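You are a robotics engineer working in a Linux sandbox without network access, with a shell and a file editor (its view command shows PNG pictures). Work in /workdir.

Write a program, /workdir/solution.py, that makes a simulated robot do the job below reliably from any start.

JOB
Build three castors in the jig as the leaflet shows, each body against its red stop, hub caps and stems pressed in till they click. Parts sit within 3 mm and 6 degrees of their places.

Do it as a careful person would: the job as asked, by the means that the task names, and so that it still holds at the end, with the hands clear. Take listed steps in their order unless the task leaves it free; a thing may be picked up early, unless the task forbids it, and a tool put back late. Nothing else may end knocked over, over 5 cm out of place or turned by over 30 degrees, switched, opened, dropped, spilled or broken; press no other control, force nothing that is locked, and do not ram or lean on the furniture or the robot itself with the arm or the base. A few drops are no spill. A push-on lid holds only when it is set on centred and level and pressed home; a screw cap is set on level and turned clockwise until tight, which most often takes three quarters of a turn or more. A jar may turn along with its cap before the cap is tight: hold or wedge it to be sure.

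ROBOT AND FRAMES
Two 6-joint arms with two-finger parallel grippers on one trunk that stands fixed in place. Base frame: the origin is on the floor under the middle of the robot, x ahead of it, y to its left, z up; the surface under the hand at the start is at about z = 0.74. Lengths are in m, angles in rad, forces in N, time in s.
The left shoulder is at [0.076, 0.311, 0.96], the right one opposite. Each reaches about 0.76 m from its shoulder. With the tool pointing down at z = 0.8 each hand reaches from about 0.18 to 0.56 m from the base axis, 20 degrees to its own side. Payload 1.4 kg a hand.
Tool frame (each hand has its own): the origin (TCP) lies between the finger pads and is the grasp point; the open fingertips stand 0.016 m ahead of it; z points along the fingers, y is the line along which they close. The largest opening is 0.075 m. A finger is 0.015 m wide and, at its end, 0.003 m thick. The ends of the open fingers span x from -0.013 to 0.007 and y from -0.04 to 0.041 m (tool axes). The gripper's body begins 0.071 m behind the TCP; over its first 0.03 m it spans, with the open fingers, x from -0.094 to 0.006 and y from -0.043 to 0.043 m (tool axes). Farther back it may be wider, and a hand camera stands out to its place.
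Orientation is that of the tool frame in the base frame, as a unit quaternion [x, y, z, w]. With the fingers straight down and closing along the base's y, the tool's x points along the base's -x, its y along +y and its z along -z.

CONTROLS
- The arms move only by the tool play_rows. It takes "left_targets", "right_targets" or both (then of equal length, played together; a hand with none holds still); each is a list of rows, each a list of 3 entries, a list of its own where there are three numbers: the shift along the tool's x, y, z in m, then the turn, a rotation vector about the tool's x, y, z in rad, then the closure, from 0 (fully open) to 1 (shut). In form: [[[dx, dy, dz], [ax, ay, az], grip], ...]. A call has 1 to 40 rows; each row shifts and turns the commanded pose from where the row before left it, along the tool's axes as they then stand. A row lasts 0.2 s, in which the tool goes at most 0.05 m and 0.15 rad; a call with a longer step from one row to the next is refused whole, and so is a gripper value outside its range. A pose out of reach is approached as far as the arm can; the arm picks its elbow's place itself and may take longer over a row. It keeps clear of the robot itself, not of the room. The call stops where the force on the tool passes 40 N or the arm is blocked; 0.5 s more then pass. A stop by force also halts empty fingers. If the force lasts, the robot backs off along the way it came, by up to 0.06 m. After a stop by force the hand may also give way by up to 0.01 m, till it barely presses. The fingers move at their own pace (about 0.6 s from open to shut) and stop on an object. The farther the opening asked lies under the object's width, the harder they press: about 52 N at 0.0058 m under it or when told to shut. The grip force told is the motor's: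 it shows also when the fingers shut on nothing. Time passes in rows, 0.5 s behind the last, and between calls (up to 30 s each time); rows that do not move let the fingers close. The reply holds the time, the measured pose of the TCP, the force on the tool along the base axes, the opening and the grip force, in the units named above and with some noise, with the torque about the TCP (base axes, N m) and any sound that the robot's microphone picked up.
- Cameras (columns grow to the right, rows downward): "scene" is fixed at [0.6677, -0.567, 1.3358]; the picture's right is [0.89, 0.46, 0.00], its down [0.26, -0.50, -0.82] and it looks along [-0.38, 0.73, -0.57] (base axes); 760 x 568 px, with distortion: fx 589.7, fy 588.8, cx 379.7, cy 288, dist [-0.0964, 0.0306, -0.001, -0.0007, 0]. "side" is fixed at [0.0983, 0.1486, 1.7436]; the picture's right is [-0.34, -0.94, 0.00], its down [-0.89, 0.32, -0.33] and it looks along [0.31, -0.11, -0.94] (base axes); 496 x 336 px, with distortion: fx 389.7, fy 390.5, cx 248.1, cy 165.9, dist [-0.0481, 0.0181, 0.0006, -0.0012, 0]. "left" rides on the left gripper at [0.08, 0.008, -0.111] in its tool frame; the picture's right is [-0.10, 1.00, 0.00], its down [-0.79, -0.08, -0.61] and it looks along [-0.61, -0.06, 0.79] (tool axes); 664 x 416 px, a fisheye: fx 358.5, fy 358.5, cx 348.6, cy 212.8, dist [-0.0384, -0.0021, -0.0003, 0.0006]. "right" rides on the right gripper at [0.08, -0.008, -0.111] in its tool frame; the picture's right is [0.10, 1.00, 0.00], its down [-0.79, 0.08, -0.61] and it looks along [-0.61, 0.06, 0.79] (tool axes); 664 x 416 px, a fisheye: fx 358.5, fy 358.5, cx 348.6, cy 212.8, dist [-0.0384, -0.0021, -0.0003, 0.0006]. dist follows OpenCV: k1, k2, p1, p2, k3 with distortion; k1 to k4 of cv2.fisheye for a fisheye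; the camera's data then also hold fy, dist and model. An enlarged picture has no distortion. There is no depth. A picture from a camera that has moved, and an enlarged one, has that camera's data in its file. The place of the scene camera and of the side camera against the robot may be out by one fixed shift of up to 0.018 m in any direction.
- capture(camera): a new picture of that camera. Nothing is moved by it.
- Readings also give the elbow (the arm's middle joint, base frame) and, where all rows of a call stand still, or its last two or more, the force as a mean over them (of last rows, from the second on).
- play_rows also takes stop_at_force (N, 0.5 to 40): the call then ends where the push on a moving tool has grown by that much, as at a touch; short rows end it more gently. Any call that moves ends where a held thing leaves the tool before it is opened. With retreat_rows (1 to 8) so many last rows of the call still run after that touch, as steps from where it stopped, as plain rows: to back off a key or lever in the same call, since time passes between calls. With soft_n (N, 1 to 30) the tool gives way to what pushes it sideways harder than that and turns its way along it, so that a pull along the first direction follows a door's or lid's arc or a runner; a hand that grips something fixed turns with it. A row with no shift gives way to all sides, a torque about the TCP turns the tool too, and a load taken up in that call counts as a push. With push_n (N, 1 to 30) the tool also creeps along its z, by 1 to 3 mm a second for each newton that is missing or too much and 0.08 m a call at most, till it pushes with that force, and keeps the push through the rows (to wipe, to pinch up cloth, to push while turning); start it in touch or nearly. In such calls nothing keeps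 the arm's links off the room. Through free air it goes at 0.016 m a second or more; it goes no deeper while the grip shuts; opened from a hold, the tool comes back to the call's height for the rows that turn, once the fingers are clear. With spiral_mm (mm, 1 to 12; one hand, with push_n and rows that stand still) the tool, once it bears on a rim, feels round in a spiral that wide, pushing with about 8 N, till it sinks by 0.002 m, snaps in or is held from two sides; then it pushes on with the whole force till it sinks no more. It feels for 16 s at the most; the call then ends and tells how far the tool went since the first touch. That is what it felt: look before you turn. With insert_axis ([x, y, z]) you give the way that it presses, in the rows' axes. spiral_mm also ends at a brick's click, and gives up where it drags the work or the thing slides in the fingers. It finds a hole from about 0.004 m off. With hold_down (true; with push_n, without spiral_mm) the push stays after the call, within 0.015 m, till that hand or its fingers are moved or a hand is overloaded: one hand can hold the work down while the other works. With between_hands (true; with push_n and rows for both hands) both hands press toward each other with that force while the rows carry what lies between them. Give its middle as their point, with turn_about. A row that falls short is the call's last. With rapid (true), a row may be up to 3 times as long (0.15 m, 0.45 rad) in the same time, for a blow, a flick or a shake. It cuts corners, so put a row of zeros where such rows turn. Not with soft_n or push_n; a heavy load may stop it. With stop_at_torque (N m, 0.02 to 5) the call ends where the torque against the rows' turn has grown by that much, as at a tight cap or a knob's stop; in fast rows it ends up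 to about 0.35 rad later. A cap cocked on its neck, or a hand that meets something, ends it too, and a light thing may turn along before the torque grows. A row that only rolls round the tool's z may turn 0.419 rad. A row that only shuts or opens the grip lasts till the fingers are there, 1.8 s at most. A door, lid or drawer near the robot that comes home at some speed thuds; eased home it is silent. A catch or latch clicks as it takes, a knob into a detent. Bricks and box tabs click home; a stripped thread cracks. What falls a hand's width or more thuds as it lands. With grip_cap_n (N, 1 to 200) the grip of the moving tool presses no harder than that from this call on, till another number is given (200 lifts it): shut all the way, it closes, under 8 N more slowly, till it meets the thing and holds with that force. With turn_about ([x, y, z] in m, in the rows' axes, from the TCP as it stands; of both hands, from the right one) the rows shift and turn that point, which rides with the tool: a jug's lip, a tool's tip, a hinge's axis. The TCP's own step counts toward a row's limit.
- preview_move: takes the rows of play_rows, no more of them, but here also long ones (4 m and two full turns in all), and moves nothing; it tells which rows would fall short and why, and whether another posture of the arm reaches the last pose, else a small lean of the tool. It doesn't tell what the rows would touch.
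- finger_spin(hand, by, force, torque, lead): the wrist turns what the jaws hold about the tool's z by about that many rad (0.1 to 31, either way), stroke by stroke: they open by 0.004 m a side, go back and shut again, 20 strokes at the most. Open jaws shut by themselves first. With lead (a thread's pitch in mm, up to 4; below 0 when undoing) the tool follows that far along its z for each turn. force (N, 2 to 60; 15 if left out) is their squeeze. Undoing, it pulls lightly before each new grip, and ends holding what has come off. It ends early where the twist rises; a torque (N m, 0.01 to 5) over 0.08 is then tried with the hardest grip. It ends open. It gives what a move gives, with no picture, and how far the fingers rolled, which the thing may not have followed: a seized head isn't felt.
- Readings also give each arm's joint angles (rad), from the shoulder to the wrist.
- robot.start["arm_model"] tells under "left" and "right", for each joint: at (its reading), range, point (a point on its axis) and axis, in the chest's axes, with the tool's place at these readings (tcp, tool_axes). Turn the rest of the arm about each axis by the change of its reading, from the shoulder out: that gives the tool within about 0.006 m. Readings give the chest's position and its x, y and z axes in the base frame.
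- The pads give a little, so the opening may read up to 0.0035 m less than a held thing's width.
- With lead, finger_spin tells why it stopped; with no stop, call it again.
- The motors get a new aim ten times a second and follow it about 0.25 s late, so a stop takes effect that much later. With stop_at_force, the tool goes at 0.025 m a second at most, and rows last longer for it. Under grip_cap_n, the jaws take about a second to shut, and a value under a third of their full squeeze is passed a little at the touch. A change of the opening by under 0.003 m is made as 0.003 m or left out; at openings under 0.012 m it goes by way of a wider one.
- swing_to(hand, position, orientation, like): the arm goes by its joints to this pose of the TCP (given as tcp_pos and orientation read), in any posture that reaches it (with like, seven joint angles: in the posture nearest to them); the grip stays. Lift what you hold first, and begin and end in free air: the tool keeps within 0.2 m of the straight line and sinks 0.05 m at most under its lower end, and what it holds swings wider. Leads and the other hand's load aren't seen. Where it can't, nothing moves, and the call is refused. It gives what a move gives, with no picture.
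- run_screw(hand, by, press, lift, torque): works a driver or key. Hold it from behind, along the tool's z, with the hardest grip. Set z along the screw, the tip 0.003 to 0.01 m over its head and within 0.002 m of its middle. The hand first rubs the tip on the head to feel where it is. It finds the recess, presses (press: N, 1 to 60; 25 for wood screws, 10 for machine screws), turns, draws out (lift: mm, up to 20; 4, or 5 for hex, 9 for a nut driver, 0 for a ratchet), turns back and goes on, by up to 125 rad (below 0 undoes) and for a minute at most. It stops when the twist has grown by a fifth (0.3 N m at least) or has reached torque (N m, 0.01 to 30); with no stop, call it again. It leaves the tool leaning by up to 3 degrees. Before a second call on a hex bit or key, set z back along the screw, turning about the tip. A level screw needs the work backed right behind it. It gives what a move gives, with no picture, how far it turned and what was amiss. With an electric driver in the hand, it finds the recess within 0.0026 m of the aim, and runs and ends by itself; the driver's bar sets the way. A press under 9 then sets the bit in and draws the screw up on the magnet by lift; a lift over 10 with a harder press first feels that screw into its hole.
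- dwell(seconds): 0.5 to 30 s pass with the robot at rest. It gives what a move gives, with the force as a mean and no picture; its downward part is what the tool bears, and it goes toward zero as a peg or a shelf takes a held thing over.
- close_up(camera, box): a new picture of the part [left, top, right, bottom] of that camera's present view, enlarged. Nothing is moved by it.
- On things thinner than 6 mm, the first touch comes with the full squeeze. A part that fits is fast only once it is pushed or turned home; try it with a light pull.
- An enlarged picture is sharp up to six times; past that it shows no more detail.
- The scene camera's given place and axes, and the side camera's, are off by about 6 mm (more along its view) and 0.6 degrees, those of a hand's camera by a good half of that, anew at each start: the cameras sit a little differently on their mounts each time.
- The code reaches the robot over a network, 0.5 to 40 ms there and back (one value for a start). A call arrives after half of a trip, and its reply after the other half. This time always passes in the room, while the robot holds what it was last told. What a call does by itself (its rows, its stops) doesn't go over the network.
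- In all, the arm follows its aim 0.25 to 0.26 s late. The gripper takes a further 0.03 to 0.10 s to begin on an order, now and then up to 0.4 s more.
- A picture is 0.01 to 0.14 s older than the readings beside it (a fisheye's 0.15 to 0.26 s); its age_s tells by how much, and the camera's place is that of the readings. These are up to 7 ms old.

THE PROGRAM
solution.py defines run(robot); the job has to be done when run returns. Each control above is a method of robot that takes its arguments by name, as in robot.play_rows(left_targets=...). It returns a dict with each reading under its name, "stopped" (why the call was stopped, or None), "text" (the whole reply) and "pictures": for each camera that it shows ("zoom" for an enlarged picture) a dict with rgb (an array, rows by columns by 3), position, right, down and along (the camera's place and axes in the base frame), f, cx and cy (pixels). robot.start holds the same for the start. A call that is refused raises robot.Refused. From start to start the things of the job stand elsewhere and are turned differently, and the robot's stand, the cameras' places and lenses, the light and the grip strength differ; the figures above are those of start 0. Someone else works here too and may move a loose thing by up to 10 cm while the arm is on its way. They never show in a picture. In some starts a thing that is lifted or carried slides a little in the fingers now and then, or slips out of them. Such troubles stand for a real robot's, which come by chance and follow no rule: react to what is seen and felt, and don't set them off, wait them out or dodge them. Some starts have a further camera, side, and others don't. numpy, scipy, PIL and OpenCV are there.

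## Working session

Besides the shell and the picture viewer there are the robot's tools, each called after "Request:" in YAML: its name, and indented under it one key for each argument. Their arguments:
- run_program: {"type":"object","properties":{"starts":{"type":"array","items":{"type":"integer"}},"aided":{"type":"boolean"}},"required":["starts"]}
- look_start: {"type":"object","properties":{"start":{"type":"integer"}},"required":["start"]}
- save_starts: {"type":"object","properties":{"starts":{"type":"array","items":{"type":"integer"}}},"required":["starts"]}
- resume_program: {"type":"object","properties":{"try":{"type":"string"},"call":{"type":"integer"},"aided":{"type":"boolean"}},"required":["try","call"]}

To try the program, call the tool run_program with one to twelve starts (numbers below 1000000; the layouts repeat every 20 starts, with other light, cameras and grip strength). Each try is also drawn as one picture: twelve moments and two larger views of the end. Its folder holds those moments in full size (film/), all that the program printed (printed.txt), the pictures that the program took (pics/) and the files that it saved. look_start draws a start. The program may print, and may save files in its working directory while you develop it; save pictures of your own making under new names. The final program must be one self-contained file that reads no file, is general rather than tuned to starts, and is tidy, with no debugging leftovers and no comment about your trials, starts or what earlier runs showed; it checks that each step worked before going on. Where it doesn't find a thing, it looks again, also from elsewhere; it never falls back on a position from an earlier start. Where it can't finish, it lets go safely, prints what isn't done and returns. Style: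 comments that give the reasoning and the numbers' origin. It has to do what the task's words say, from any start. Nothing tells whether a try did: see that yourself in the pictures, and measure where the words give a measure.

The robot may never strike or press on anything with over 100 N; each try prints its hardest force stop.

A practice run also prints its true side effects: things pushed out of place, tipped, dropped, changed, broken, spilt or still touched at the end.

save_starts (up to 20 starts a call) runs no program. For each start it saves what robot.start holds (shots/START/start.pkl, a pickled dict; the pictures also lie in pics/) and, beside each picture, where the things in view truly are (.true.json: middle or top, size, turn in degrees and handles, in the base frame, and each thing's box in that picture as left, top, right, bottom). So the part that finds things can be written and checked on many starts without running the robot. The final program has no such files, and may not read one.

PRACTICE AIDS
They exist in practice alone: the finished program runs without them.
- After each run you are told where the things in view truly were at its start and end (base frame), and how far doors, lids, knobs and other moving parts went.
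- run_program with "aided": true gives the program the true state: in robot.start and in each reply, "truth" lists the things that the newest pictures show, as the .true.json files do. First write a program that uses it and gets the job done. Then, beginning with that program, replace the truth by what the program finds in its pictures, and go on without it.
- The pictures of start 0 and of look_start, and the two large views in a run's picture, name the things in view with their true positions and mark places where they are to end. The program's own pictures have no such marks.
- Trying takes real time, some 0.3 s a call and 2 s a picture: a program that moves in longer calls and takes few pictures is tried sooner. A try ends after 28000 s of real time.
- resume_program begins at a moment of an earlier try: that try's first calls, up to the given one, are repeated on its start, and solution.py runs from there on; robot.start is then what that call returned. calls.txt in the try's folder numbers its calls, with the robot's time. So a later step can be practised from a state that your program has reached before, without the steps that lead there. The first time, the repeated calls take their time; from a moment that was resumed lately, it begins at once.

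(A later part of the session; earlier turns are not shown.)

```bash
cd /workdir && cat src/40_bench* src/45_finding*
```

```text
# ---------------------------------------------------------------- the bench
# From here on all poses are in the jig's frame. The board, which carries the jig and the leaflet's
# stand, was measured in pictures from above.

GROUND = [block(-190, 410, -315, 315, -40, 0, 9), block(-900, 900, -900, 900, -60, -BOARD / MM, 9)]
LEAFLET = Solid(MM * np.array([(x, y, z) for y in (-220, 215) for x, z in ((200, 0), (410, 0), (410, 330), (380, 330))]), 15 * MM)
# Whatever else lies on the table keeps a hand's width from the board; it is taken as 7 cm high.
CLUTTER = block(-400, 600, -800, -420, -10, 70, 20 * MM)
# The forks of a stem's cradle, in the frame of the stem (x down).
FORKS = [block(0, 17, -9, 9, z, z + 4, 2 * MM) for z in (13, 38)]

UPRIGHT = np.eye(4)
CRADLED = pose(rot(EY * np.pi / 2), (0, 0, 17 * MM))


def toppled(rim, end, length):
    """The lie of a round thing that rests on the rim of its head and on its end; its z points along x."""
    slope = np.arctan2(rim - end, length)
    return pose(rot(EY * (np.pi / 2 + slope)), (0, 0, rim * np.cos(slope)))


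AXLE_LYING = toppled(10 * MM, 4 * MM, 60 * MM)
STEM_LYING = toppled(5.4 * MM, 8 * MM, COLLAR)


def ground(P):
    """The height of what lies under these points: the table, the board or the jig's plate."""
    def within(solid):
        return ((solid.corners.min(0) < P) & (P < solid.corners.max(0)))[..., :2].all(-1)
    return np.where(within(JIG.solids[0]), PLATE, np.where(within(GROUND[0]), 0.0, -BOARD))


def clearance(moving, fixed, enough):
    """The least gap between two lists of (solid, pose), or `enough` if it is more."""
    if not moving or not fixed:
        return enough
    centres, radii = zip(*[(np.array([apply(T, s.middle) for s, T in items]), np.array([s.radius for s, _ in items]))
                           for items in (moving, fixed)])
    apart = np.linalg.norm(centres[0][:, None] - centres[1], axis=2) - radii[0][:, None] - radii[1]
    least = enough
    for i, j in np.argwhere(apart < enough):
        (a, A), (b, B) = moving[i], fixed[j]
        D = inv(B) @ A
        if b.distance(apply(D, a.middle)) - a.radius < least:
            least = min(least, b.distance(apply(D, a.points)).min())
            if len(b.points) > 8:
                least = min(least, a.distance(apply(inv(D), b.points)).min())
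    return least


def root_of(cov):
    values, vectors = np.linalg.eigh(cov)
    return vectors * np.sqrt(np.maximum(values, 0))


class Thing:
    """A loose part: its pose T as last seen, and how it lies on a level surface at height `level`."""

    def __init__(self, shape, place, lie=UPRIGHT):
        self.shape, self.nest = shape, None
        self.rest(place, lie)

    def rest(self, place, lie):
        self.T, self.lie, self.level = place @ lie, lie, place[2, 3]

    def place(self, T=None):
        """The level frame under the thing."""
        P = (self.T if T is None else T) @ inv(self.lie)
        return flat(*P[:2, 3], self.level, heading(P[:3, 0]))

    def settled(self, T=None):
        """Its pose without the errors in height and tilt that a picture leaves."""
        return self.place(T) @ self.lie

    def middle(self):
        ends = corners(self.solids())
        return (ends.min(0) + ends.max(0)) / 2

    def solids(self, T=None):
        return [(s, self.T if T is None else T) for s in self.shape.solids]

    def forks(self):
        return [(s, self.T) for s in FORKS] if self.lie is CRADLED else []


class View:
    """What a hand's camera sees from where it stands. If the jig shows, it sets the camera's pose right."""

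    def __init__(self, bench, arm, close=None):
        self.bench, self.arm, self.pictures = bench, arm, []
        self.camera, self.cov = arm.calibration.camera(arm.angles)
        self.hand = [(s, inv(arm.calibration.mount) @ T) for s, T in hand_solids(arm.opening)[:7]]
        self.add(close)

    def add(self, close=None):
        """Takes the whole picture, or an enlarged one that holds the given points."""
        arm = self.arm
        self.pictures.append(self.take(close))
        fit = Fit(self.pictures, JIG, inv(self.camera), 1.3 * root_of(self.cov), self.cover(jig=False))
        note('jig', self, fit)  # DEV
        self.anchor(fit, learn=close is None)

    def anchor(self, fit, learn):
        calibration = self.arm.calibration
        self.anchored = fit.count >= 40 and fit.share > 0.36
        if self.anchored:
            self.camera, self.cov = inv(fit.T), fit.cov
            if learn and fit.share > 0.55:
                calibration.learn(self.arm.angles, self.camera, fit.own_cov)
        self.arm.drift = self.camera @ inv(calibration.camera(self.arm.angles)[0])

    def take(self, points=None):
        arm = self.arm
        if points is None:
            return Picture(arm.call('capture', camera=arm.side)['pictures'][arm.side])
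        u = arm.lens.project(apply(inv(self.camera), points))
        if not self.pictures:
            # A view's first picture has to show enough of the jig as well, if that can be had.
            jig = visible_edges(arm.lens, JIG, inv(self.camera), self.cover(jig=False))[1]
            both = np.vstack([u, jig[np.argsort(np.abs(jig - u.mean(0)).max(1))[:60]]])
            u = both if np.ptp(both, axis=0).max() < arm.lens.height else u
        half = float(np.clip(np.ptp(u, axis=0).max() / 2 + 12, 56, arm.lens.height / 2 - 2))
        middle = np.clip((u.min(0) + u.max(0)) / 2, half + 1, np.array([arm.lens.width, arm.lens.height]) - half - 1)
        box = np.r_[middle - half, middle + half].round().astype(int).tolist()
        return Picture(arm.call('close_up', camera=arm.side, box=box)['pictures']['zoom'])

    def cover(self, but=None, jig=True):
        """All that may stand in the way of the view, in the camera's frame."""
        arm, back = self.arm, inv(self.camera)
        items = list(self.hand)
        if arm.held is not None and arm.held is not but:
            items += arm.held.solids(inv(arm.calibration.mount) @ arm.grasp)
        others = [item for thing in self.bench.standing() if thing is not but for item in thing.solids()]
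        if jig:
            rings = JIG.walls if but is not None and but.shape is AXLE else JIG.rings
            others += [(s, np.eye(4)) for s in JIG.solids[1:] + rings]
        return items + [(s, back @ T) for s, T in others]

    def fit(self, thing, T, root):
        """Fits a thing that should be at T, unsure by `root` along and about the jig's axes."""
        own = adjoint(pose(T[:3, :3].T)) @ root
        both = np.c_[own, adjoint(inv(T)) @ root_of(self.cov)]
        fit = Fit(self.pictures, thing.shape, inv(self.camera) @ T, root_of(both @ both.T), self.cover(thing))
        fit.seen = self.camera @ fit.T
        note('fit', self, fit)  # DEV
        return fit

    def resting(self, thing, sd, yaw_sd=4 * DEG):
        """Looks for a thing where it was last; if it is there, its pose is brought up to date."""
        root = spread([sd, sd, 0.3 * MM], [0.3 * DEG, 0.3 * DEG, yaw_sd])
        fit = self.fit(thing, thing.settled(), root)
        # In a close-up, a highlight or a shadow's edge can catch the fit: set out again from round about.
        for aside in (0 * EX, EX, -EX, EY, -EY) if sd > MM and self.pictures[-1].model is None else ():
            if clearness(fit) < 0.6:
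                start = moved(thing.settled(fit.seen), 1.3 * sd * aside)
                fit = max(fit, self.fit(thing, start, root), key=lambda f: f.borne.sum())
        if fit:
            thing.T = fit.seen
        return fit

    def shows(self, thing):
        """Whether the thing's place is near and nearly all in sight."""
        T = inv(self.camera) @ thing.T
        count = len(visible_edges(self.pictures[0], thing.shape, T, self.cover(thing), border=20)[0])
        return norm(T[:3, 3]) < 0.33 and count > 0.8 * len(visible_edges(self.pictures[0], thing.shape, T, [], -500)[0]) > 0

    def enlarged(self, thing):
        """This view with a close-up of the thing in place of its earlier ones."""
        del self.pictures[1:]
        self.add(corners(thing.solids()))
        return self

    def held_fit(self, pictures, grasp, scales):
        """The pads fix a held thing sideways; in their plane it may slide or pivot."""
        arm, fits = self.arm, []
        back = adjoint(inv(grasp) @ shift(0, 0, 10 * MM))
        for scale in scales:
            root = back @ spread(np.array([1.2 * scale, 0.4, 1.2 * scale]) * MM, np.array([min(scale, 1), 2 * scale, min(scale, 1)]) * DEG)
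            fits.append(Fit(pictures, arm.held.shape, inv(arm.calibration.mount) @ grasp, root, self.cover(arm.held)))
        # A freer fit has to be clearly better, or the estimate would wander where the picture tells little.
        return fits[np.argmax([clearness(fit) - 0.03 * k for k, fit in enumerate(fits)])]

    def in_hand(self):
        """Measures how the held thing sits in the fingers, if the pictures tell it clearly."""
        arm, mount = self.arm, self.arm.calibration.mount
        fit = self.held_fit(self.pictures, arm.grasp, (0.35, 1, 3))
        note('held', self, fit, clearness(fit))  # DEV
        if clearness(fit) < min(arm.clearness - 0.1, 0.58):
            # It may have slid a long way, which it does downward, and have swung about the pads.
            whole, down = [self.take()], unit(-arm.tool()[2, :3] * [1, 0, 1])
            starts = [moved(shift(*PADS) @ pose(rot(EY * swung * DEG), -PADS) @ arm.grasp, down * slid * MM)
                      for slid in range(0, 25, 6) for swung in (0, -18, 18)]
            rough = mount @ max((self.held_fit(whole, start, [2.5]) for start in starts), key=clearness).T
            self.add(corners(arm.held.solids(arm.tool() @ rough)))
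            both = whole + self.pictures[-1:]
            fits = [self.held_fit(both, grasp, (0.35, 1)) for grasp in (mount @ fit.T, rough)]
            fit = fits[clearness(fits[1]) > clearness(fits[0]) + 0.03]
            note('slid?', self, fit, clearness(fits[0]), clearness(fits[1]), gap(arm.grasp, mount @ fit.T) * 1e3)  # DEV
        if clearness(fit) > 0.42:
            arm.grasp, arm.clearness = mount @ fit.T, clearness(fit)


def corners(items):
    return np.vstack([apply(T, s.corners) for s, T in items])


class Bench:
    """All that is known to stand on the table."""

    def __init__(self, arms):
        self.arms, self.things = arms, []
        self.fixtures = [(s, np.eye(4)) for s in GROUND + [LEAFLET, CLUTTER] + JIG.solids + JIG.rings]

    def standing(self):
        return [t for t in self.things if all(t is not arm.held for arm in self.arms)]

    def obstacles(self, arm, but=None, others=True):
        items = list(self.fixtures)
        for thing in self.standing():
            items += thing.forks() + (thing.solids() if thing is not but else [])
        for other in self.arms:
            if others and other is not arm:
                items += self.hand(other, other.tool(), other.opening)
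        return items

    @staticmethod
    def hand(arm, T, opening):
        items = [(s, T @ P) for s, P in hand_solids(opening)]
        return items + (arm.held.solids(T @ arm.grasp) if arm.held is not None else [])

    def travel(self, arm, goal, opening=None):
        """Takes the arm to these angles by the lowest way that is clear, so that nothing can fall far."""
        arm.get_in_step()
        obstacles = self.obstacles(arm)
        widest = max(arm.opening, opening or 0)
        start, routes = arm.angles, []
        heights = [arm.tool(a)[2, 3] for a in (start, goal)]
        for level in [-1] + list(np.arange(min(heights) + 0.02, 0.26, 0.02)):
            via = [arm.raised(a, level - z) if level > z else a for a, z in zip((start, goal), heights)]
            path = [start, *via, goal]
            samples = [a for p, q in zip(path, path[1:]) for a in np.linspace(p, q, int(np.abs(q - p).max() / 0.03) + 2)[1:]]
            ends = [arm.tool(a)[:3, 3] for a in (start, goal)]
            spare = 0.0
            for a in samples:
                T = arm.tool(a)
                # Near its ends the way is as tight as they are; in between the hand trails by a centimetre.
                wanted = min(16 * MM, 0.3 * min(norm(T[:3, 3] - end) for end in ends))
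                spare = min(spare, clearance(self.hand(arm, T, widest), obstacles, wanted) - wanted, arm.linkage.off_body(a) - wanted)
                if routes and spare < routes[-1][0]:
                    break
            else:
                routes.append((spare, path))
            if spare >= 0:
                break
        spare, path = routes[-1]
        if spare < -12 * MM:
            raise Trouble('no clear way for the hand')
        arm.follow(path[1:], opening=opening)
        arm.get_in_step()

# ---------------------------------------------------------------- finding parts

CELL, TILE = 2.5 * MM, 24      # the search steps by a cell; a tile of cells shares one outline
SEARCHED = (-230 * MM, 240 * MM, -420 * MM, 360 * MM)     # up to the leaflet, and a strip of table round the board
ALL_ROUND = np.arange(0, 360, 6) * DEG
# The ways in which each part may rest and be turned, the usual ones first.
LIES = {AXLE: [(UPRIGHT, [0.0]), (AXLE_LYING, ALL_ROUND)],
        WHEEL: [(UPRIGHT, [0.0])],
        BODY: [(UPRIGHT, [0.0]), (UPRIGHT, ALL_ROUND)],
        CAP: [(UPRIGHT, [0.0])],
        STEM: [(CRADLED, [0.0]), (STEM_LYING, ALL_ROUND)]}


def bare_logarithm(view):
    """The view's log colours, with NaN where the hand or a known thing is in the way."""
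    picture = view.pictures[0]
    mask = np.zeros(picture.rgb.shape[:2], np.uint8)
    for solid, T in view.cover():
        cv2.fillConvexPoly(mask, cv2.convexHull(picture.project(apply(T, solid.points)).astype(np.int32)), 1)
    log = cv2.GaussianBlur(np.log(picture.rgb + 10), (0, 0), 0.8)
    log[cv2.dilate(mask, np.ones((7, 7))) > 0] = np.nan
    return log


def outline_scores(view, log, shape, T, offsets):
    """For the shape at T, shifted by each offset: how much of its outline is in sight, and how well that shows."""
    picture, seen = view.pictures[0], inv(view.camera) @ T
    P, u, normal, kind, group = visible_edges(picture, shape, seen, [], border=-150)
    if len(P) < 12:
        return 0.0, 0.0
    few = np.linspace(0, len(P) - 1, min(len(P), 36)).astype(int)
    C, u, normal, kind, group = apply(seen, P[few]), u[few], normal[few], kind[few], group[few]
    slopes = np.stack([(picture.project(C + MM * axis) - u) / MM for axis in view.camera[:3, :3]])
    pixels = (u + (offsets @ slopes.reshape(3, -1)).reshape(len(offsets), -1, 2)).astype(np.float32)
    inside, outside = (cv2.remap(log, pixels + np.float32(side * normal), None, cv2.INTER_NEAREST, borderValue=[np.nan] * 3)
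                       for side in (-2, 2))
    step = inside - outside
    merit = np.where(kind == ANY, np.abs(step).max(2), np.einsum('nkc,kc->nk', step, EDGE_WEIGHTS[kind]))
    merit = np.tanh(1.5 * np.maximum(merit / EDGE_STEP[kind] - 0.2, 0))
    # Steel and rubber are grey: log red over blue is under 0.3 on them, 0.5 on the board and over 1 on cloth.
    tints = [np.abs(side[..., 0] - side[..., 2]) for side in (inside, outside)]
    merit *= np.where(kind == ANY, np.clip(2 - np.maximum(tints[0], tints[1] - 0.5) / 0.3, 0, 1), 1)
    sight, merit = np.isfinite(merit), np.nan_to_num(merit)
    # Any straight edge looks like a shank, so the ends have to show as well.
    shares = [(merit[:, part].sum(1) + 0.2) / (sight[:, part].sum(1) + 1) for part in (group == 0, group > 0) if part.any()]
    return sight.mean(1), sight.mean(1) * np.prod(shares, 0)**(1 / len(shares))


def likely_places(views, shape, lie, yaws, area):
    """(score, place) for the shape, the likeliest first, by how well its outline shows in all the views together."""
    x0, x1, y0, y1 = area
    grid = ground_grid(x0, x1, y0, y1, CELL, 0.0)
    grid[..., 2] = ground(grid)
    centring = shift(*-corners([(s, lie) for s in shape.solids]).mean(0)[:2], 0)
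    tiles = [np.s_[i:i + TILE, j:j + TILE] for i in range(0, grid.shape[0], TILE) for j in range(0, grid.shape[1], TILE)]
    # Beyond 0.42 m a pixel is more than a millimetre, and thin parts fade.
    near = [(view, bare_logarithm(view), [(tile, grid[tile].mean((0, 1))) for tile in tiles]) for view in views]
    near = [(view, log, [(tile, c) for tile, c in centres if norm(c - view.camera[:3, 3]) < 0.42
                         and view.pictures[0].shows(apply(inv(view.camera), c), -30)]) for view, log, centres in near]
    scores = []
    for yaw in yaws:
        sums = np.zeros((2, *grid.shape[:2]))
        for view, log, centres in near:
            own = np.zeros_like(sums)
            for tile, c in centres:
                found = outline_scores(view, log, shape, flat(*c, yaw) @ centring @ lie, (grid[tile] - c).reshape(-1, 3))
                for layer, values in zip(own, found):
                    layer[tile].flat = values * (0.3 / norm(c - view.camera[:3, 3]))**2
            # The views agree only to a cell or so.
            sums += [cv2.dilate(layer, np.ones((3, 3))) for layer in own]
        # Clutter fits any outline a little, wherever it is laid; a part stands out from its surroundings.
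        score = sums[1] / (sums[0] + 0.3)
        scores.append(score - 0.7 * cv2.blur(score, (13, 13)))
    scores = np.array(scores)
    best = scores.max(0)
    return [(best[i, j], flat(*grid[i, j], yaws[scores[:, i, j].argmax()]) @ centring)
            for i, j in peaks(best, 10, 7) if best[i, j] > 0.2]


def candidates(bench, views, shape, lie, yaws, area):
    """(clearness, thing) for what may be such a part and is not yet known, the clearest first."""
    taken = [item for t in bench.standing() for item in t.solids()]
    taken += [(s, np.eye(4)) for s in JIG.rings + JIG.solids[1:] + [LEAFLET]]
    found = []
    for score, place in likely_places(views, shape, lie, yaws, area):
        thing = Thing(shape, place, lie)
        if clearance(thing.solids(), taken, 0.0) > -2 * MM:
            ranges = [norm(view.camera[:3, 3] - place[:3, 3]) for view in views]
            fits = [views[i].resting(thing, 2.5 * MM) for i in np.argsort(ranges)[::-1] if ranges[i] < 0.45]
            found.append((score, clearness(*fits), thing))
            note('candidate', shape.name, score, clearness(*fits), thing.T[:3, 3].round(3) * 1e3, heading(thing.place()[:3, 0]) / DEG)  # DEV
    return [(clear, thing) for score, clear, thing in sorted(found, key=lambda f: -f[0] * f[1]) if clear > 0.3]
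```

```bash
cd /workdir && cat src/50_handling*
```

```text
# ---------------------------------------------------------------- grips

class Grip:
    """The tool's pose in a part's frame, the width between the pads, and how little the grip is liked."""

    def __init__(self, tool, width, cost):
        self.tool, self.width, self.cost = tool, width * MM, cost


def pinch(tilt, height, beyond=None):
    """The tool's pose with its pads on the z axis, leaning outward (towards x) by tilt degrees.

    The lower corner of the fingertip is `height` mm up, the leading one reaches `beyond` mm past the axis.
    """
    R = rot(-EY * tilt * DEG) @ FINGERS_DOWN
    tips = np.array([(FINGER_FRONT, 0, FINGER[0][0]), (FINGER[0][1], 0, FINGER[0][0])]) @ R.T
    beyond = 6 * np.cos(tilt * DEG) + 4 * abs(np.sin(tilt * DEG)) if beyond is None else beyond
    way = -1 if tilt < 0 else 1
    return pose(R, MM * np.array([way * (beyond - (way * tips[:, 0]).max()), 0, height - tips[:, 2].min()]))


def lean_cost(tilt):
    """A lean of 15 degrees puts the wrist over the fingertips. More lean reaches farther but sees worse;
    an inward lean gets at what lies close to the robot's body."""
    return ((tilt - 15) / 30)**2


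def upright_grips(width, height, tilts):
    return [Grip(pinch(tilt, height), width, lean_cost(tilt)) for tilt in tilts]


def body_grips():
    """By two flat faces of the socket's block, which square it, short of where the body widens.

    The finger's back slopes at 42 degrees, so the less the tool leans, the less of the block it gets."""
    def before(wall, tilt):
        height = max(3, 8 - tilt / 4)
        return pinch(tilt, height, wall - max(3, 0.5 + (BODY_HEIGHT / MM - height) * np.tan((42 - tilt) * DEG)))
    along = [Grip(shift(0, -23 * MM, 0) @ before(-26.1, tilt), 21.8, ((tilt - 26) / 18)**2) for tilt in (4, 11, 18, 25, 32, 39)]
    # Across the block's ends a finger is where the stop would be: these grips only bring a body within reach.
    across = [Grip(flat(-19 * MM, 0, 0, np.pi / 2) @ before(-22.3, tilt), 42, 1) for tilt in (18, 28, 38)]
    return along + across + [Grip(flat(-19 * MM, -29.5 * MM, 0, -np.pi / 2) @ pinch(0, 3), 42, 1)]


def stem_grips():
    """By the outer end, 2.5 mm short of the cradle's fork; less deep for a stem that lies on the board."""
    return [Grip(pose(rot(-EY * np.pi / 2)) @ pinch(tilt, -depth, 10.5), 11, cost + ((tilt - 30) / 20)**2)
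            for tilt in range(8, 46, 6) for depth, cost in ((4 + tilt / 9, 0), (3.8, 1.5))]


# For each part: the room for the open fingers on each side, the squeeze in N, and the grips.
Handling = namedtuple('Handling', 'room squeeze grips')
HANDLING = {
    # Above the lowest 5 mm, which sink into the nest's ring.
    WHEEL: Handling(8 * MM, 30, upright_grips(50, 5, range(-16, 50, 8))),
    BODY: Handling(7 * MM, 60, body_grips()),
    CAP: Handling(9 * MM, 200, upright_grips(22, 1.8, [-12, *range(8, 50, 6)])),
    # The steep grips near the tip stand a fallen axle up, those across its middle only carry it.
    AXLE: Handling(12 * MM, 30, upright_grips(8, 34, [-16, *range(0, 57, 8)])
                   + [Grip(pinch(tilt, 40, 4.3), 8, 3) for tilt in (58, 62, -52, -56, -60)]
                   + [Grip(pinch(tilt, 22, 5), 8, 1 + abs(abs(tilt) - 96) / 15) for tilt in (96, -96, 84, -84, 110, -110, 122, -72)]),
    STEM: Handling(9 * MM, 200, stem_grips()),
}
RELEASE_ROOM = 5 * MM
# In the tool's frame: the stem's axis when the fingers' straight edge lies on its shank.
SHANK = np.array([FINGER_FRONT + 5.5, 0, 11]) * MM
# The least bend of the elbow to take a part and to fit one. Nearly stretched, the arm sags unevenly
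# and lands 2 mm off; bent by 0.75 rad and more, it lands within 1 mm.
BEND_TO_TAKE, BEND_TO_FIT = 0.4, 0.7
FROM_ABOVE = EZ * 0.05

# How a part is to be moved: by which arm and grip, and the tool's poses where it takes it and lets it go.
Way = namedtuple('Way', 'cost arm grip take leave')


def cheapest(options):
    return min(options, key=lambda option: option[0], default=None)


def spins(shape, T):
    """The turns about its axis that leave a part the same and the pads upright."""
    if shape is BODY:
        return [0.0]
    if abs(T[2, 2]) > 0.7:
        return np.arange(0, 360, 12) * DEG
    return [0.0] if shape is STEM else [0.0, np.pi]


def overlap(thing, tool):
    """How far the fingertips reach below the thing's top."""
    return corners(thing.solids())[:, 2].max() - corners([(FINGERS[1][0], tool)])[:, 2].min()


class Lost(Trouble):
    """A part is not where it was."""

    def __init__(self, thing):
        super().__init__(f'a {thing.shape.name} is not where it was')
        self.thing = thing


class Seat:
    """Where a part ends: its pose, the way it goes in and from how far, and its point that must hit."""

    def __init__(self, T, direction, depth, capture, mouth=(0, 0, 0), let_go=0.0, turn=0.0):
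        self.T, self.direction, self.depth, self.mouth = T, np.array(direction, float), depth, np.array(mouth, float)
        self.capture, self.let_go = capture, let_go
        self.target = apply(T, self.mouth) - self.direction * depth
        self.turned = T @ flat(0, 0, 0, turn) @ inv(T)
        self.approach = -self.direction * (depth - let_go + 25 * MM)

    def release(self):
        return moved(self.T, -self.direction * self.let_go)

    def seen_in(self, view):
        return self


class Socket(Seat):
    """A stem's seat. It goes with the body, which has half a millimetre of play on its axle and can swing."""

    def __init__(self, body):
        T = body.T @ pose(rot(EY * np.pi / 2), SOCKET + EX * (STEM_PIN - STEM_LENGTH))
        super().__init__(T, T[:3, 2], STEM_PIN, 1.5 * MM, EZ * STEM_LENGTH)
        # A tip that meets the rim slides downward as the wrist gives, so it had better be high than low.
        self.target[2] += 0.5 * MM
        self.body, self.approach = body, self.approach + EZ * 12 * MM

    def seen_in(self, view):
        view.add(self.target + np.array(list(itertools.product((0, 0.02), (-0.012, 0.012), (-0.01, 0.01)))))
        view.resting(self.body, 0.4 * MM, 1.2 * DEG)
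        return Socket(self.body)


class Hands:
    """Takes parts, carries them and puts them down or in."""

    def __init__(self, bench):
        self.bench, self.working = bench, None
        self.failures = Counter()      # by (arm, grip), so that another try goes about it differently

    # -- planning

    @staticmethod
    def hold_cost(arm, tool, opening, bend, obstacles, approach=FROM_ABOVE):
        """How awkward it is for the open hand to stand there, coming that way; None if it cannot."""
        linkage, a = arm.linkage, arm.solve(tool, 0.1)
        if a is None or linkage.bend(a) < bend:
            return None
        before = [arm.solve(moved(tool, way)) for way in (approach, approach * [1, 1, 0])]
        if any(b is None for b in before):
            return None
        # The commanded pose, which the robot keeps off its body, lies some 5 mm from the true one.
        off_body = min(linkage.off_body(b) for b in (a, (a + before[0]) / 2, *before))
        if off_body < 6 * MM:
            return None
        hand = [(s, tool @ P) for s, P in hand_solids(opening)]
        if clearance(hand, obstacles, 0.6 * MM) < 0.5 * MM:
            return None
        # What lies under the fingertips is known well; with the hand lifted, what stands beside them tells.
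        beside = clearance([(s, moved(T, EZ * 8 * MM)) for s, T in hand], obstacles, 8 * MM)
        if beside < 2 * MM:
            return None
        posture = 0.03 / linkage.room(a)**2 + 0.15 / (linkage.bend(a) - bend + 0.25)**2 + 0.15 * a[5]**2 + 0.5 * a[4]**2
        return 2 * (1 - beside / (8 * MM)) + max(0, 2.75 - off_body / (8 * MM))**2 + posture

    def holds(self, arm, thing, T, grips, room, bend, approach=FROM_ABOVE):
        """For each of the grips that the arm can take on the thing at T: the least cost and the tool's pose."""
        obstacles, found = self.bench.obstacles(arm, but=thing, others=False), {}
        for grip in grips:
            tools = [T @ flat(0, 0, 0, spin) @ grip.tool for spin in spins(thing.shape, T)]
            costs = [(self.hold_cost(arm, tool, min(grip.width + 2 * room, WIDEST), bend, obstacles, approach), tool)
                     for tool in tools if tool[2, 2] < -0.3]
            best = cheapest([option for option in costs if option[0] is not None])
            if best is not None:
                found[grip] = (best[0] + grip.cost / 2 + self.failures[arm, grip], best[1])
        return found

    def takes(self, thing, T):
        room, _, grips = HANDLING[thing.shape]
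        return {arm: self.holds(arm, thing, T, grips, room, BEND_TO_TAKE) for arm in self.bench.arms}

    def transfer(self, thing, takes, goal, bend=BEND_TO_TAKE, approach=FROM_ABOVE):
        """The best Way to the goal that starts with one of these takes, or None."""
        return cheapest([Way(cost + start[grip][0] + 0.3 * (arm is not self.working), arm, grip, start[grip][1], tool)
                         for arm, start in takes.items()
                         for grip, (cost, tool) in self.holds(arm, thing, goal, start, RELEASE_ROOM, bend, approach).items()])

    def way_in(self, thing, takes, seat):
        return self.transfer(thing, takes, seat.release(), BEND_TO_FIT, seat.approach)

    # -- moving

    def park(self, arm):
        """Drawn in, at about the height of the start, ahead of its own shoulder."""
        outward = rot(EZ * np.sign(arm.linkage.foot[1]) * 12 * DEG)
        self.bench.travel(arm, arm.linkage.inverse(pose(outward @ FINGERS_DOWN, arm.linkage.foot + outward @ (0.27, 0, 0.02))))

    def use(self, arm):
        if self.working not in (None, arm):
            self.park(self.working)
        self.working = arm

    def hover(self, arm, tool, lift, opening=None):
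        a = arm.solve(moved(tool, lift))
        if a is None:
            a = arm.solve(tool)
            if a is None:
                raise Trouble('out of reach')
            a = arm.raised(a, lift[2])
        self.bench.travel(arm, a, opening)

    def take_hold(self, thing, way):
        """Looks from above, goes down, looks again between the fingers and shuts them."""
        bench, arm, width = self.bench, way.arm, way.grip.width
        room, arm.squeeze, _ = HANDLING[thing.shape]
        planned, over = inv(thing.settled()) @ way.take, overlap(thing, way.take)
        self.use(arm)
        arm.grip = way.grip
        self.hover(arm, way.take, EZ * (over + 22 * MM), min(width + 2 * room, WIDEST))
        view = View(bench, arm)
        for other in bench.standing():
            # Someone may have moved a neighbour to where the fingers are going.
            if other is not thing and other.nest is None and norm(other.middle() - thing.middle()) < 0.15 and view.shows(other):
                if not view.resting(other, 3 * MM) and not view.enlarged(other).resting(other, 3 * MM):
                    raise Lost(other)
        view.resting(thing, 5 * MM, 8 * DEG)
        if not view.enlarged(thing).resting(thing, 1.5 * MM):
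            raise Lost(thing)
        try:
            above = moved(thing.T @ planned, EZ * (over + 8 * MM))
            arm.follow(arm.line(arm.tool(), above) + arm.line(above, thing.T @ planned), 8 * MM)
            self.settle_round(arm, thing, planned)
            arm.set_opening(width + 5 * MM)
            arm.set_opening(0)
            note('shut', arm.opening * 1e3, arm.reply[arm.side + '_finger_force'])  # DEV
            if not self.holding(arm):
                raise Lost(thing)
        except Trouble:
            arm.get_in_step()
            arm.set_opening(width + 2 * room)
            arm.rise(over + 22 * MM)
            raise
        bench.fixtures += thing.forks()
        # Of the part's offset from the planned grip, the shut pads leave what lies in their plane.
        arm.grasp = nudge(gap(arm.tool(), thing.T @ planned) * [1, 0, 1, 0, 1, 0]) @ inv(planned)
        arm.held, arm.clearness = thing, 1.0

    def settle_round(self, arm, thing, planned):
        """Corrects the open fingers' place until the pads stand beside the part to a millimetre or two."""
        for attempt in range(6):
            if not View(self.bench, arm, corners(thing.solids())).resting(thing, 1.5 * MM, 2 * DEG):
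                raise Lost(thing)
            pads = apply(arm.tool(), PADS)
            miss = apply(thing.T @ planned, PADS) - pads
            note('pick miss', miss * 1e3, gap(arm.tool(), thing.T @ planned)[3:] / DEG)  # DEV
            if (np.abs(miss) < np.array([1.4, 1.4, 1.0]) * MM * (1 + attempt / 3)).all():
                return
            if norm(miss) > 10 * MM:
                break
            arm.follow(arm.steer(pads, miss + EZ * 6 * MM, miss), 3 * MM)
        raise Trouble(f'the fingers do not get round the {thing.shape.name}')

    def pick(self, thing, way):
        self.take_hold(thing, way)
        way.arm.rise(25 * MM)

    @staticmethod
    def holding(arm):
        """The pads give by up to 3.5 mm."""
        return -4.5 * MM < arm.opening - arm.grip.width < 1.5 * MM

    def look_at_held(self, arm, view):
        if not self.holding(arm):
            raise Trouble(f'the {arm.held.shape.name} has left the fingers')
        view.in_hand()

    @staticmethod
    def bringing(arm, tool, T):
        """The pose near `tool` that puts the held part at T; a round part may be turned any way about its axis."""
        if arm.held.shape is not BODY:
            now = tool[:3, :3] @ arm.grasp[:3, :3]
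            T = pose(swing(now[:, 2], T[:3, 2]) @ now, T[:3, 3])
        return T @ inv(arm.grasp)

    @staticmethod
    def let_go(arm):
        """Opens where the hand stands and goes up until it is clear of the part; from a castor's side, first back."""
        thing = arm.held
        arm.relax()
        thing.T, arm.held = arm.tool() @ arm.grasp, None
        arm.set_opening(arm.grip.width + 2 * RELEASE_ROOM)
        if thing.shape is STEM and thing.T[2, 3] > 25 * MM:
            arm.glide(moved(arm.tool(), -thing.T[:3, 2] * [1, 1, 0] * 12 * MM))
        arm.rise(overlap(thing, arm.tool()) + 25 * MM)

    def set_down(self, arm, tool, place, lie):
        thing = arm.held
        self.hover(arm, tool, EZ * 25 * MM)
        view = View(self.bench, arm)
        view.add(corners(thing.solids(arm.tool() @ arm.grasp)))
        self.look_at_held(arm, view)
        tool = self.bringing(arm, tool, place @ lie)
        above = moved(tool, EZ * 10 * MM)
        arm.follow(arm.line(arm.tool(), above) + arm.line(above, moved(tool, -EZ * 2.5 * MM)), 4 * MM, free=False)
        note('set down', (arm.tool()[2, 3] - tool[2, 3]) * 1e3, arm.load(tool[:3, 3]))  # DEV
        self.let_go(arm)
        thing.rest(place, lie)

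    # -- fitting

    @staticmethod
    def surroundings(arm, seat):
        """The held part, and the nest under it."""
        nest = [(JIG.rings[int(round(seat.T[1, 3] / PITCH)) + 1], np.eye(4))]
        return corners(arm.held.solids(arm.tool() @ arm.grasp) + nest)

    @staticmethod
    def depth(arm, seat, force=0.0):
        mouth = apply(arm.tool() @ arm.grasp, seat.mouth)
        return (mouth - arm.give(mouth, force * seat.direction) - seat.target) @ seat.direction

    def line_up(self, arm, seat, tool, aside):
        """Brings the held part to 3 mm before its seat. Returns the seat as last seen, and the miss that is left.

        An approach lands within about 0.8 mm, differently each time; it is repeated until one lands well."""
        def entry():
            T = seat.turned @ seat.T
            return moved(T, seat.target + aside - apply(T, seat.mouth) - seat.direction * 3 * MM)

        def approach(near):
            far = moved(near, -seat.direction * 9 * MM)
            return arm.line(arm.tool(), far) + arm.line(far, near)

        path = approach(self.bringing(arm, tool, entry()))
        for attempt in range(12):
            arm.get_in_step()
            arm.follow(path, 4 * MM)
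            view = View(self.bench, arm, self.surroundings(arm, seat))
            seat = seat.seen_in(view)
            self.look_at_held(arm, view)
            mouth = apply(arm.tool() @ arm.grasp, seat.mouth)
            ahead = (seat.target - mouth) @ seat.direction
            miss = seat.target + aside - mouth - seat.direction * ahead
            near = self.bringing(arm, arm.tool(), entry())
            askew = norm(gap(arm.tool(), near)[3:])
            note('line up', 'ahead', ahead * 1e3, 'miss', miss * 1e3, 'askew', askew / DEG)  # DEV
            if askew > (1.2 + 0.15 * attempt) * DEG or norm(miss) > 4 * MM:
                path = approach(near)
            elif norm(miss) < seat.capture * (0.45 + 0.04 * attempt) and ahead < 7 * MM:
                return seat, miss
            else:
                way = 0.85 * miss + seat.direction * (ahead - 3 * MM)
                path = arm.steer(mouth, way - seat.direction * 8 * MM, way)
        raise Trouble(f'the {arm.held.shape.name} would not line up')

    def enter(self, arm, seat, tool):
        """Gets the part started. What pictures tell worst is the distance, so further tries go round the aim."""
        across = np.linalg.svd(seat.direction[None])[2][1:]
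        along = unit(across @ (seat.target - apply(arm.tool(), arm.calibration.mount[:3, 3])) @ across)
        for i, j in ((0, 0), (0, 0), (-1, 0), (1, 0), (0, 1), (0, -1), (-2, 0), (2, 0)):
            aside = 0.8 * MM * (i * along + j * np.cross(seat.direction, along))
            seat, miss = self.line_up(arm, seat, tool, aside)
            mouth, trial = apply(arm.tool() @ arm.grasp, seat.mouth), min(7 * MM, seat.depth + 2 * MM)
            arm.follow(arm.steer(mouth, 0.4 * miss + seat.direction * (trial - self.depth(arm, seat))), 1.2 * MM, free=False)
            slack, pushing = arm.aim.copy(), arm.pushing(mouth, seat.direction)
            for force in (0, 1.5, 3):
                if force:
                    arm.play(np.linspace(arm.aim, slack + force * pushing, 4)[1:])
                note('tried', aside * 1e3, force, self.depth(arm, seat, force) * 1e3, arm.load(seat.target))  # DEV
                if self.depth(arm, seat, force) > min(4.5 * MM, seat.depth - 0.3 * MM):
                    return seat
            arm.relax()
            arm.glide(moved(arm.tool(), -seat.direction * 10 * MM), 4 * MM, free=False)
        raise Trouble(f'the {arm.held.shape.name} would not go in')

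    def slide_home(self, arm, seat):
        end = moved(seat.release(), seat.direction * (0 if seat.let_go else 1.5 * MM))
        down, home = (self.bringing(arm, arm.tool(), T) for T in (moved(seat.turned @ end, -seat.direction * 4 * MM), end))
        arm.follow(arm.line(arm.tool(), down) + arm.line(down, home), 4 * MM, free=False)
        note('home', (self.depth(arm, seat) - seat.depth) * 1e3, arm.load(seat.target))  # DEV

    def press(self, arm, seat):
        """Pushes ever harder until there is a click (such fits take 5 to 25 N), and eases off again."""
        arm.relax()
        point, clicks = apply(arm.tool(), PADS), arm.clicks
        stroke = max(seat.depth - self.depth(arm, seat), 0) + 1 * MM
        slack = arm.aim + arm.steer(point, seat.direction * stroke)[0] - arm.angles
        pushing = arm.pushing(point, seat.direction)
        for force in range(3, 34, 3):
            arm.play(np.linspace(arm.aim, slack + force * pushing, 4)[1:])
            note('press', force, arm.load(point), arm.reply[arm.side + '_force'], (apply(arm.tool(), PADS) - point) * 1e3, (self.depth(arm, seat, force) - seat.depth) * 1e3)  # DEV
            if arm.clicks > clicks:
                break
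        arm.play(np.linspace(arm.aim, slack, 3 + force // 3)[1:])

    @staticmethod
    def vice(stem, tilt):
        """The tool's pose with one pad behind the red stop and the other's straight edge on the stem's shank."""
        R = rot(-EZ * np.pi / 2) @ rot(-EY * tilt) @ FINGERS_DOWN
        shank, collar = apply(stem.T, np.outer((16 * MM, COLLAR), EZ))
        return pose(R, np.r_[(collar[0] + STOP_BACK) / 2, shank[1:]] - R @ SHANK)

    def clamp(self, stem, bite):
        """Presses a started stem home with the fingers as a vice, between its collar and the back of the stop.

        The jig lies loose and slides at some 10 N, less than a stem takes; the vice puts no load on it."""
        bench, ways = self.bench, []
        for arm, tilt in itertools.product(bench.arms, np.arange(4, 17, 3) * DEG):
            cost = self.hold_cost(arm, self.vice(stem, tilt), WIDEST, BEND_TO_TAKE, bench.obstacles(arm, stem, False))
            if cost is not None:
                ways.append((cost + (tilt / (8 * DEG) - 1)**2, arm, tilt))
        if not ways:
            raise Trouble('no hand can press the stem')
        _, arm, tilt = cheapest(ways)
        self.use(arm)
        arm.squeeze = 200
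        self.hover(arm, moved(self.vice(stem, tilt), -EY * 2 * MM), EZ * 55 * MM, WIDEST)
        if not View(bench, arm).enlarged(stem).resting(stem, 1.5 * MM, 2 * DEG):
            raise Trouble('the stem is not to be seen')
        beside = moved(self.vice(stem, tilt), -EY * 2 * MM)
        above = moved(beside, EZ * 45 * MM)
        arm.follow(arm.line(arm.tool(), above) + arm.line(above, beside), 6 * MM, free=False)
        for _ in range(6):
            View(bench, arm, corners(stem.solids() + [(FINGERS[1][0], arm.tool())])).resting(stem, 1.2 * MM, 1.5 * DEG)
            edge = apply(arm.tool(), SHANK)
            miss = apply(self.vice(stem, tilt), SHANK) - edge
            note('vice miss', miss * 1e3, gap(arm.tool(), self.vice(stem, tilt))[3:] / DEG)  # DEV
            if miss[1] < 0.4 * MM and abs(miss[0]) < 4 * MM and abs(miss[2]) < 3 * MM:
                break
            arm.follow(arm.steer(edge, miss + np.array([0, -2.5, 6]) * MM, miss + EY * bite), 2 * MM, free=False)
        arm.set_opening(STOP_BACK - apply(stem.T, EZ * COLLAR)[0] + 4 * MM, relaxed=False)
        arm.set_opening(0, relaxed=False)
        arm.play([], rest=2)
        note('clamped', arm.opening * 1e3, arm.reply[arm.side + '_finger_force'], arm.load(edge), arm.clicks)  # DEV
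        # Drawn away from the shank before it opens, the finger cannot swing the body off its stop again.
        arm.follow(arm.steer(edge, -EY * 2.5 * MM), 2 * MM, free=False)
        arm.set_opening(WIDEST)
        arm.rise(55 * MM, 6 * MM)
```

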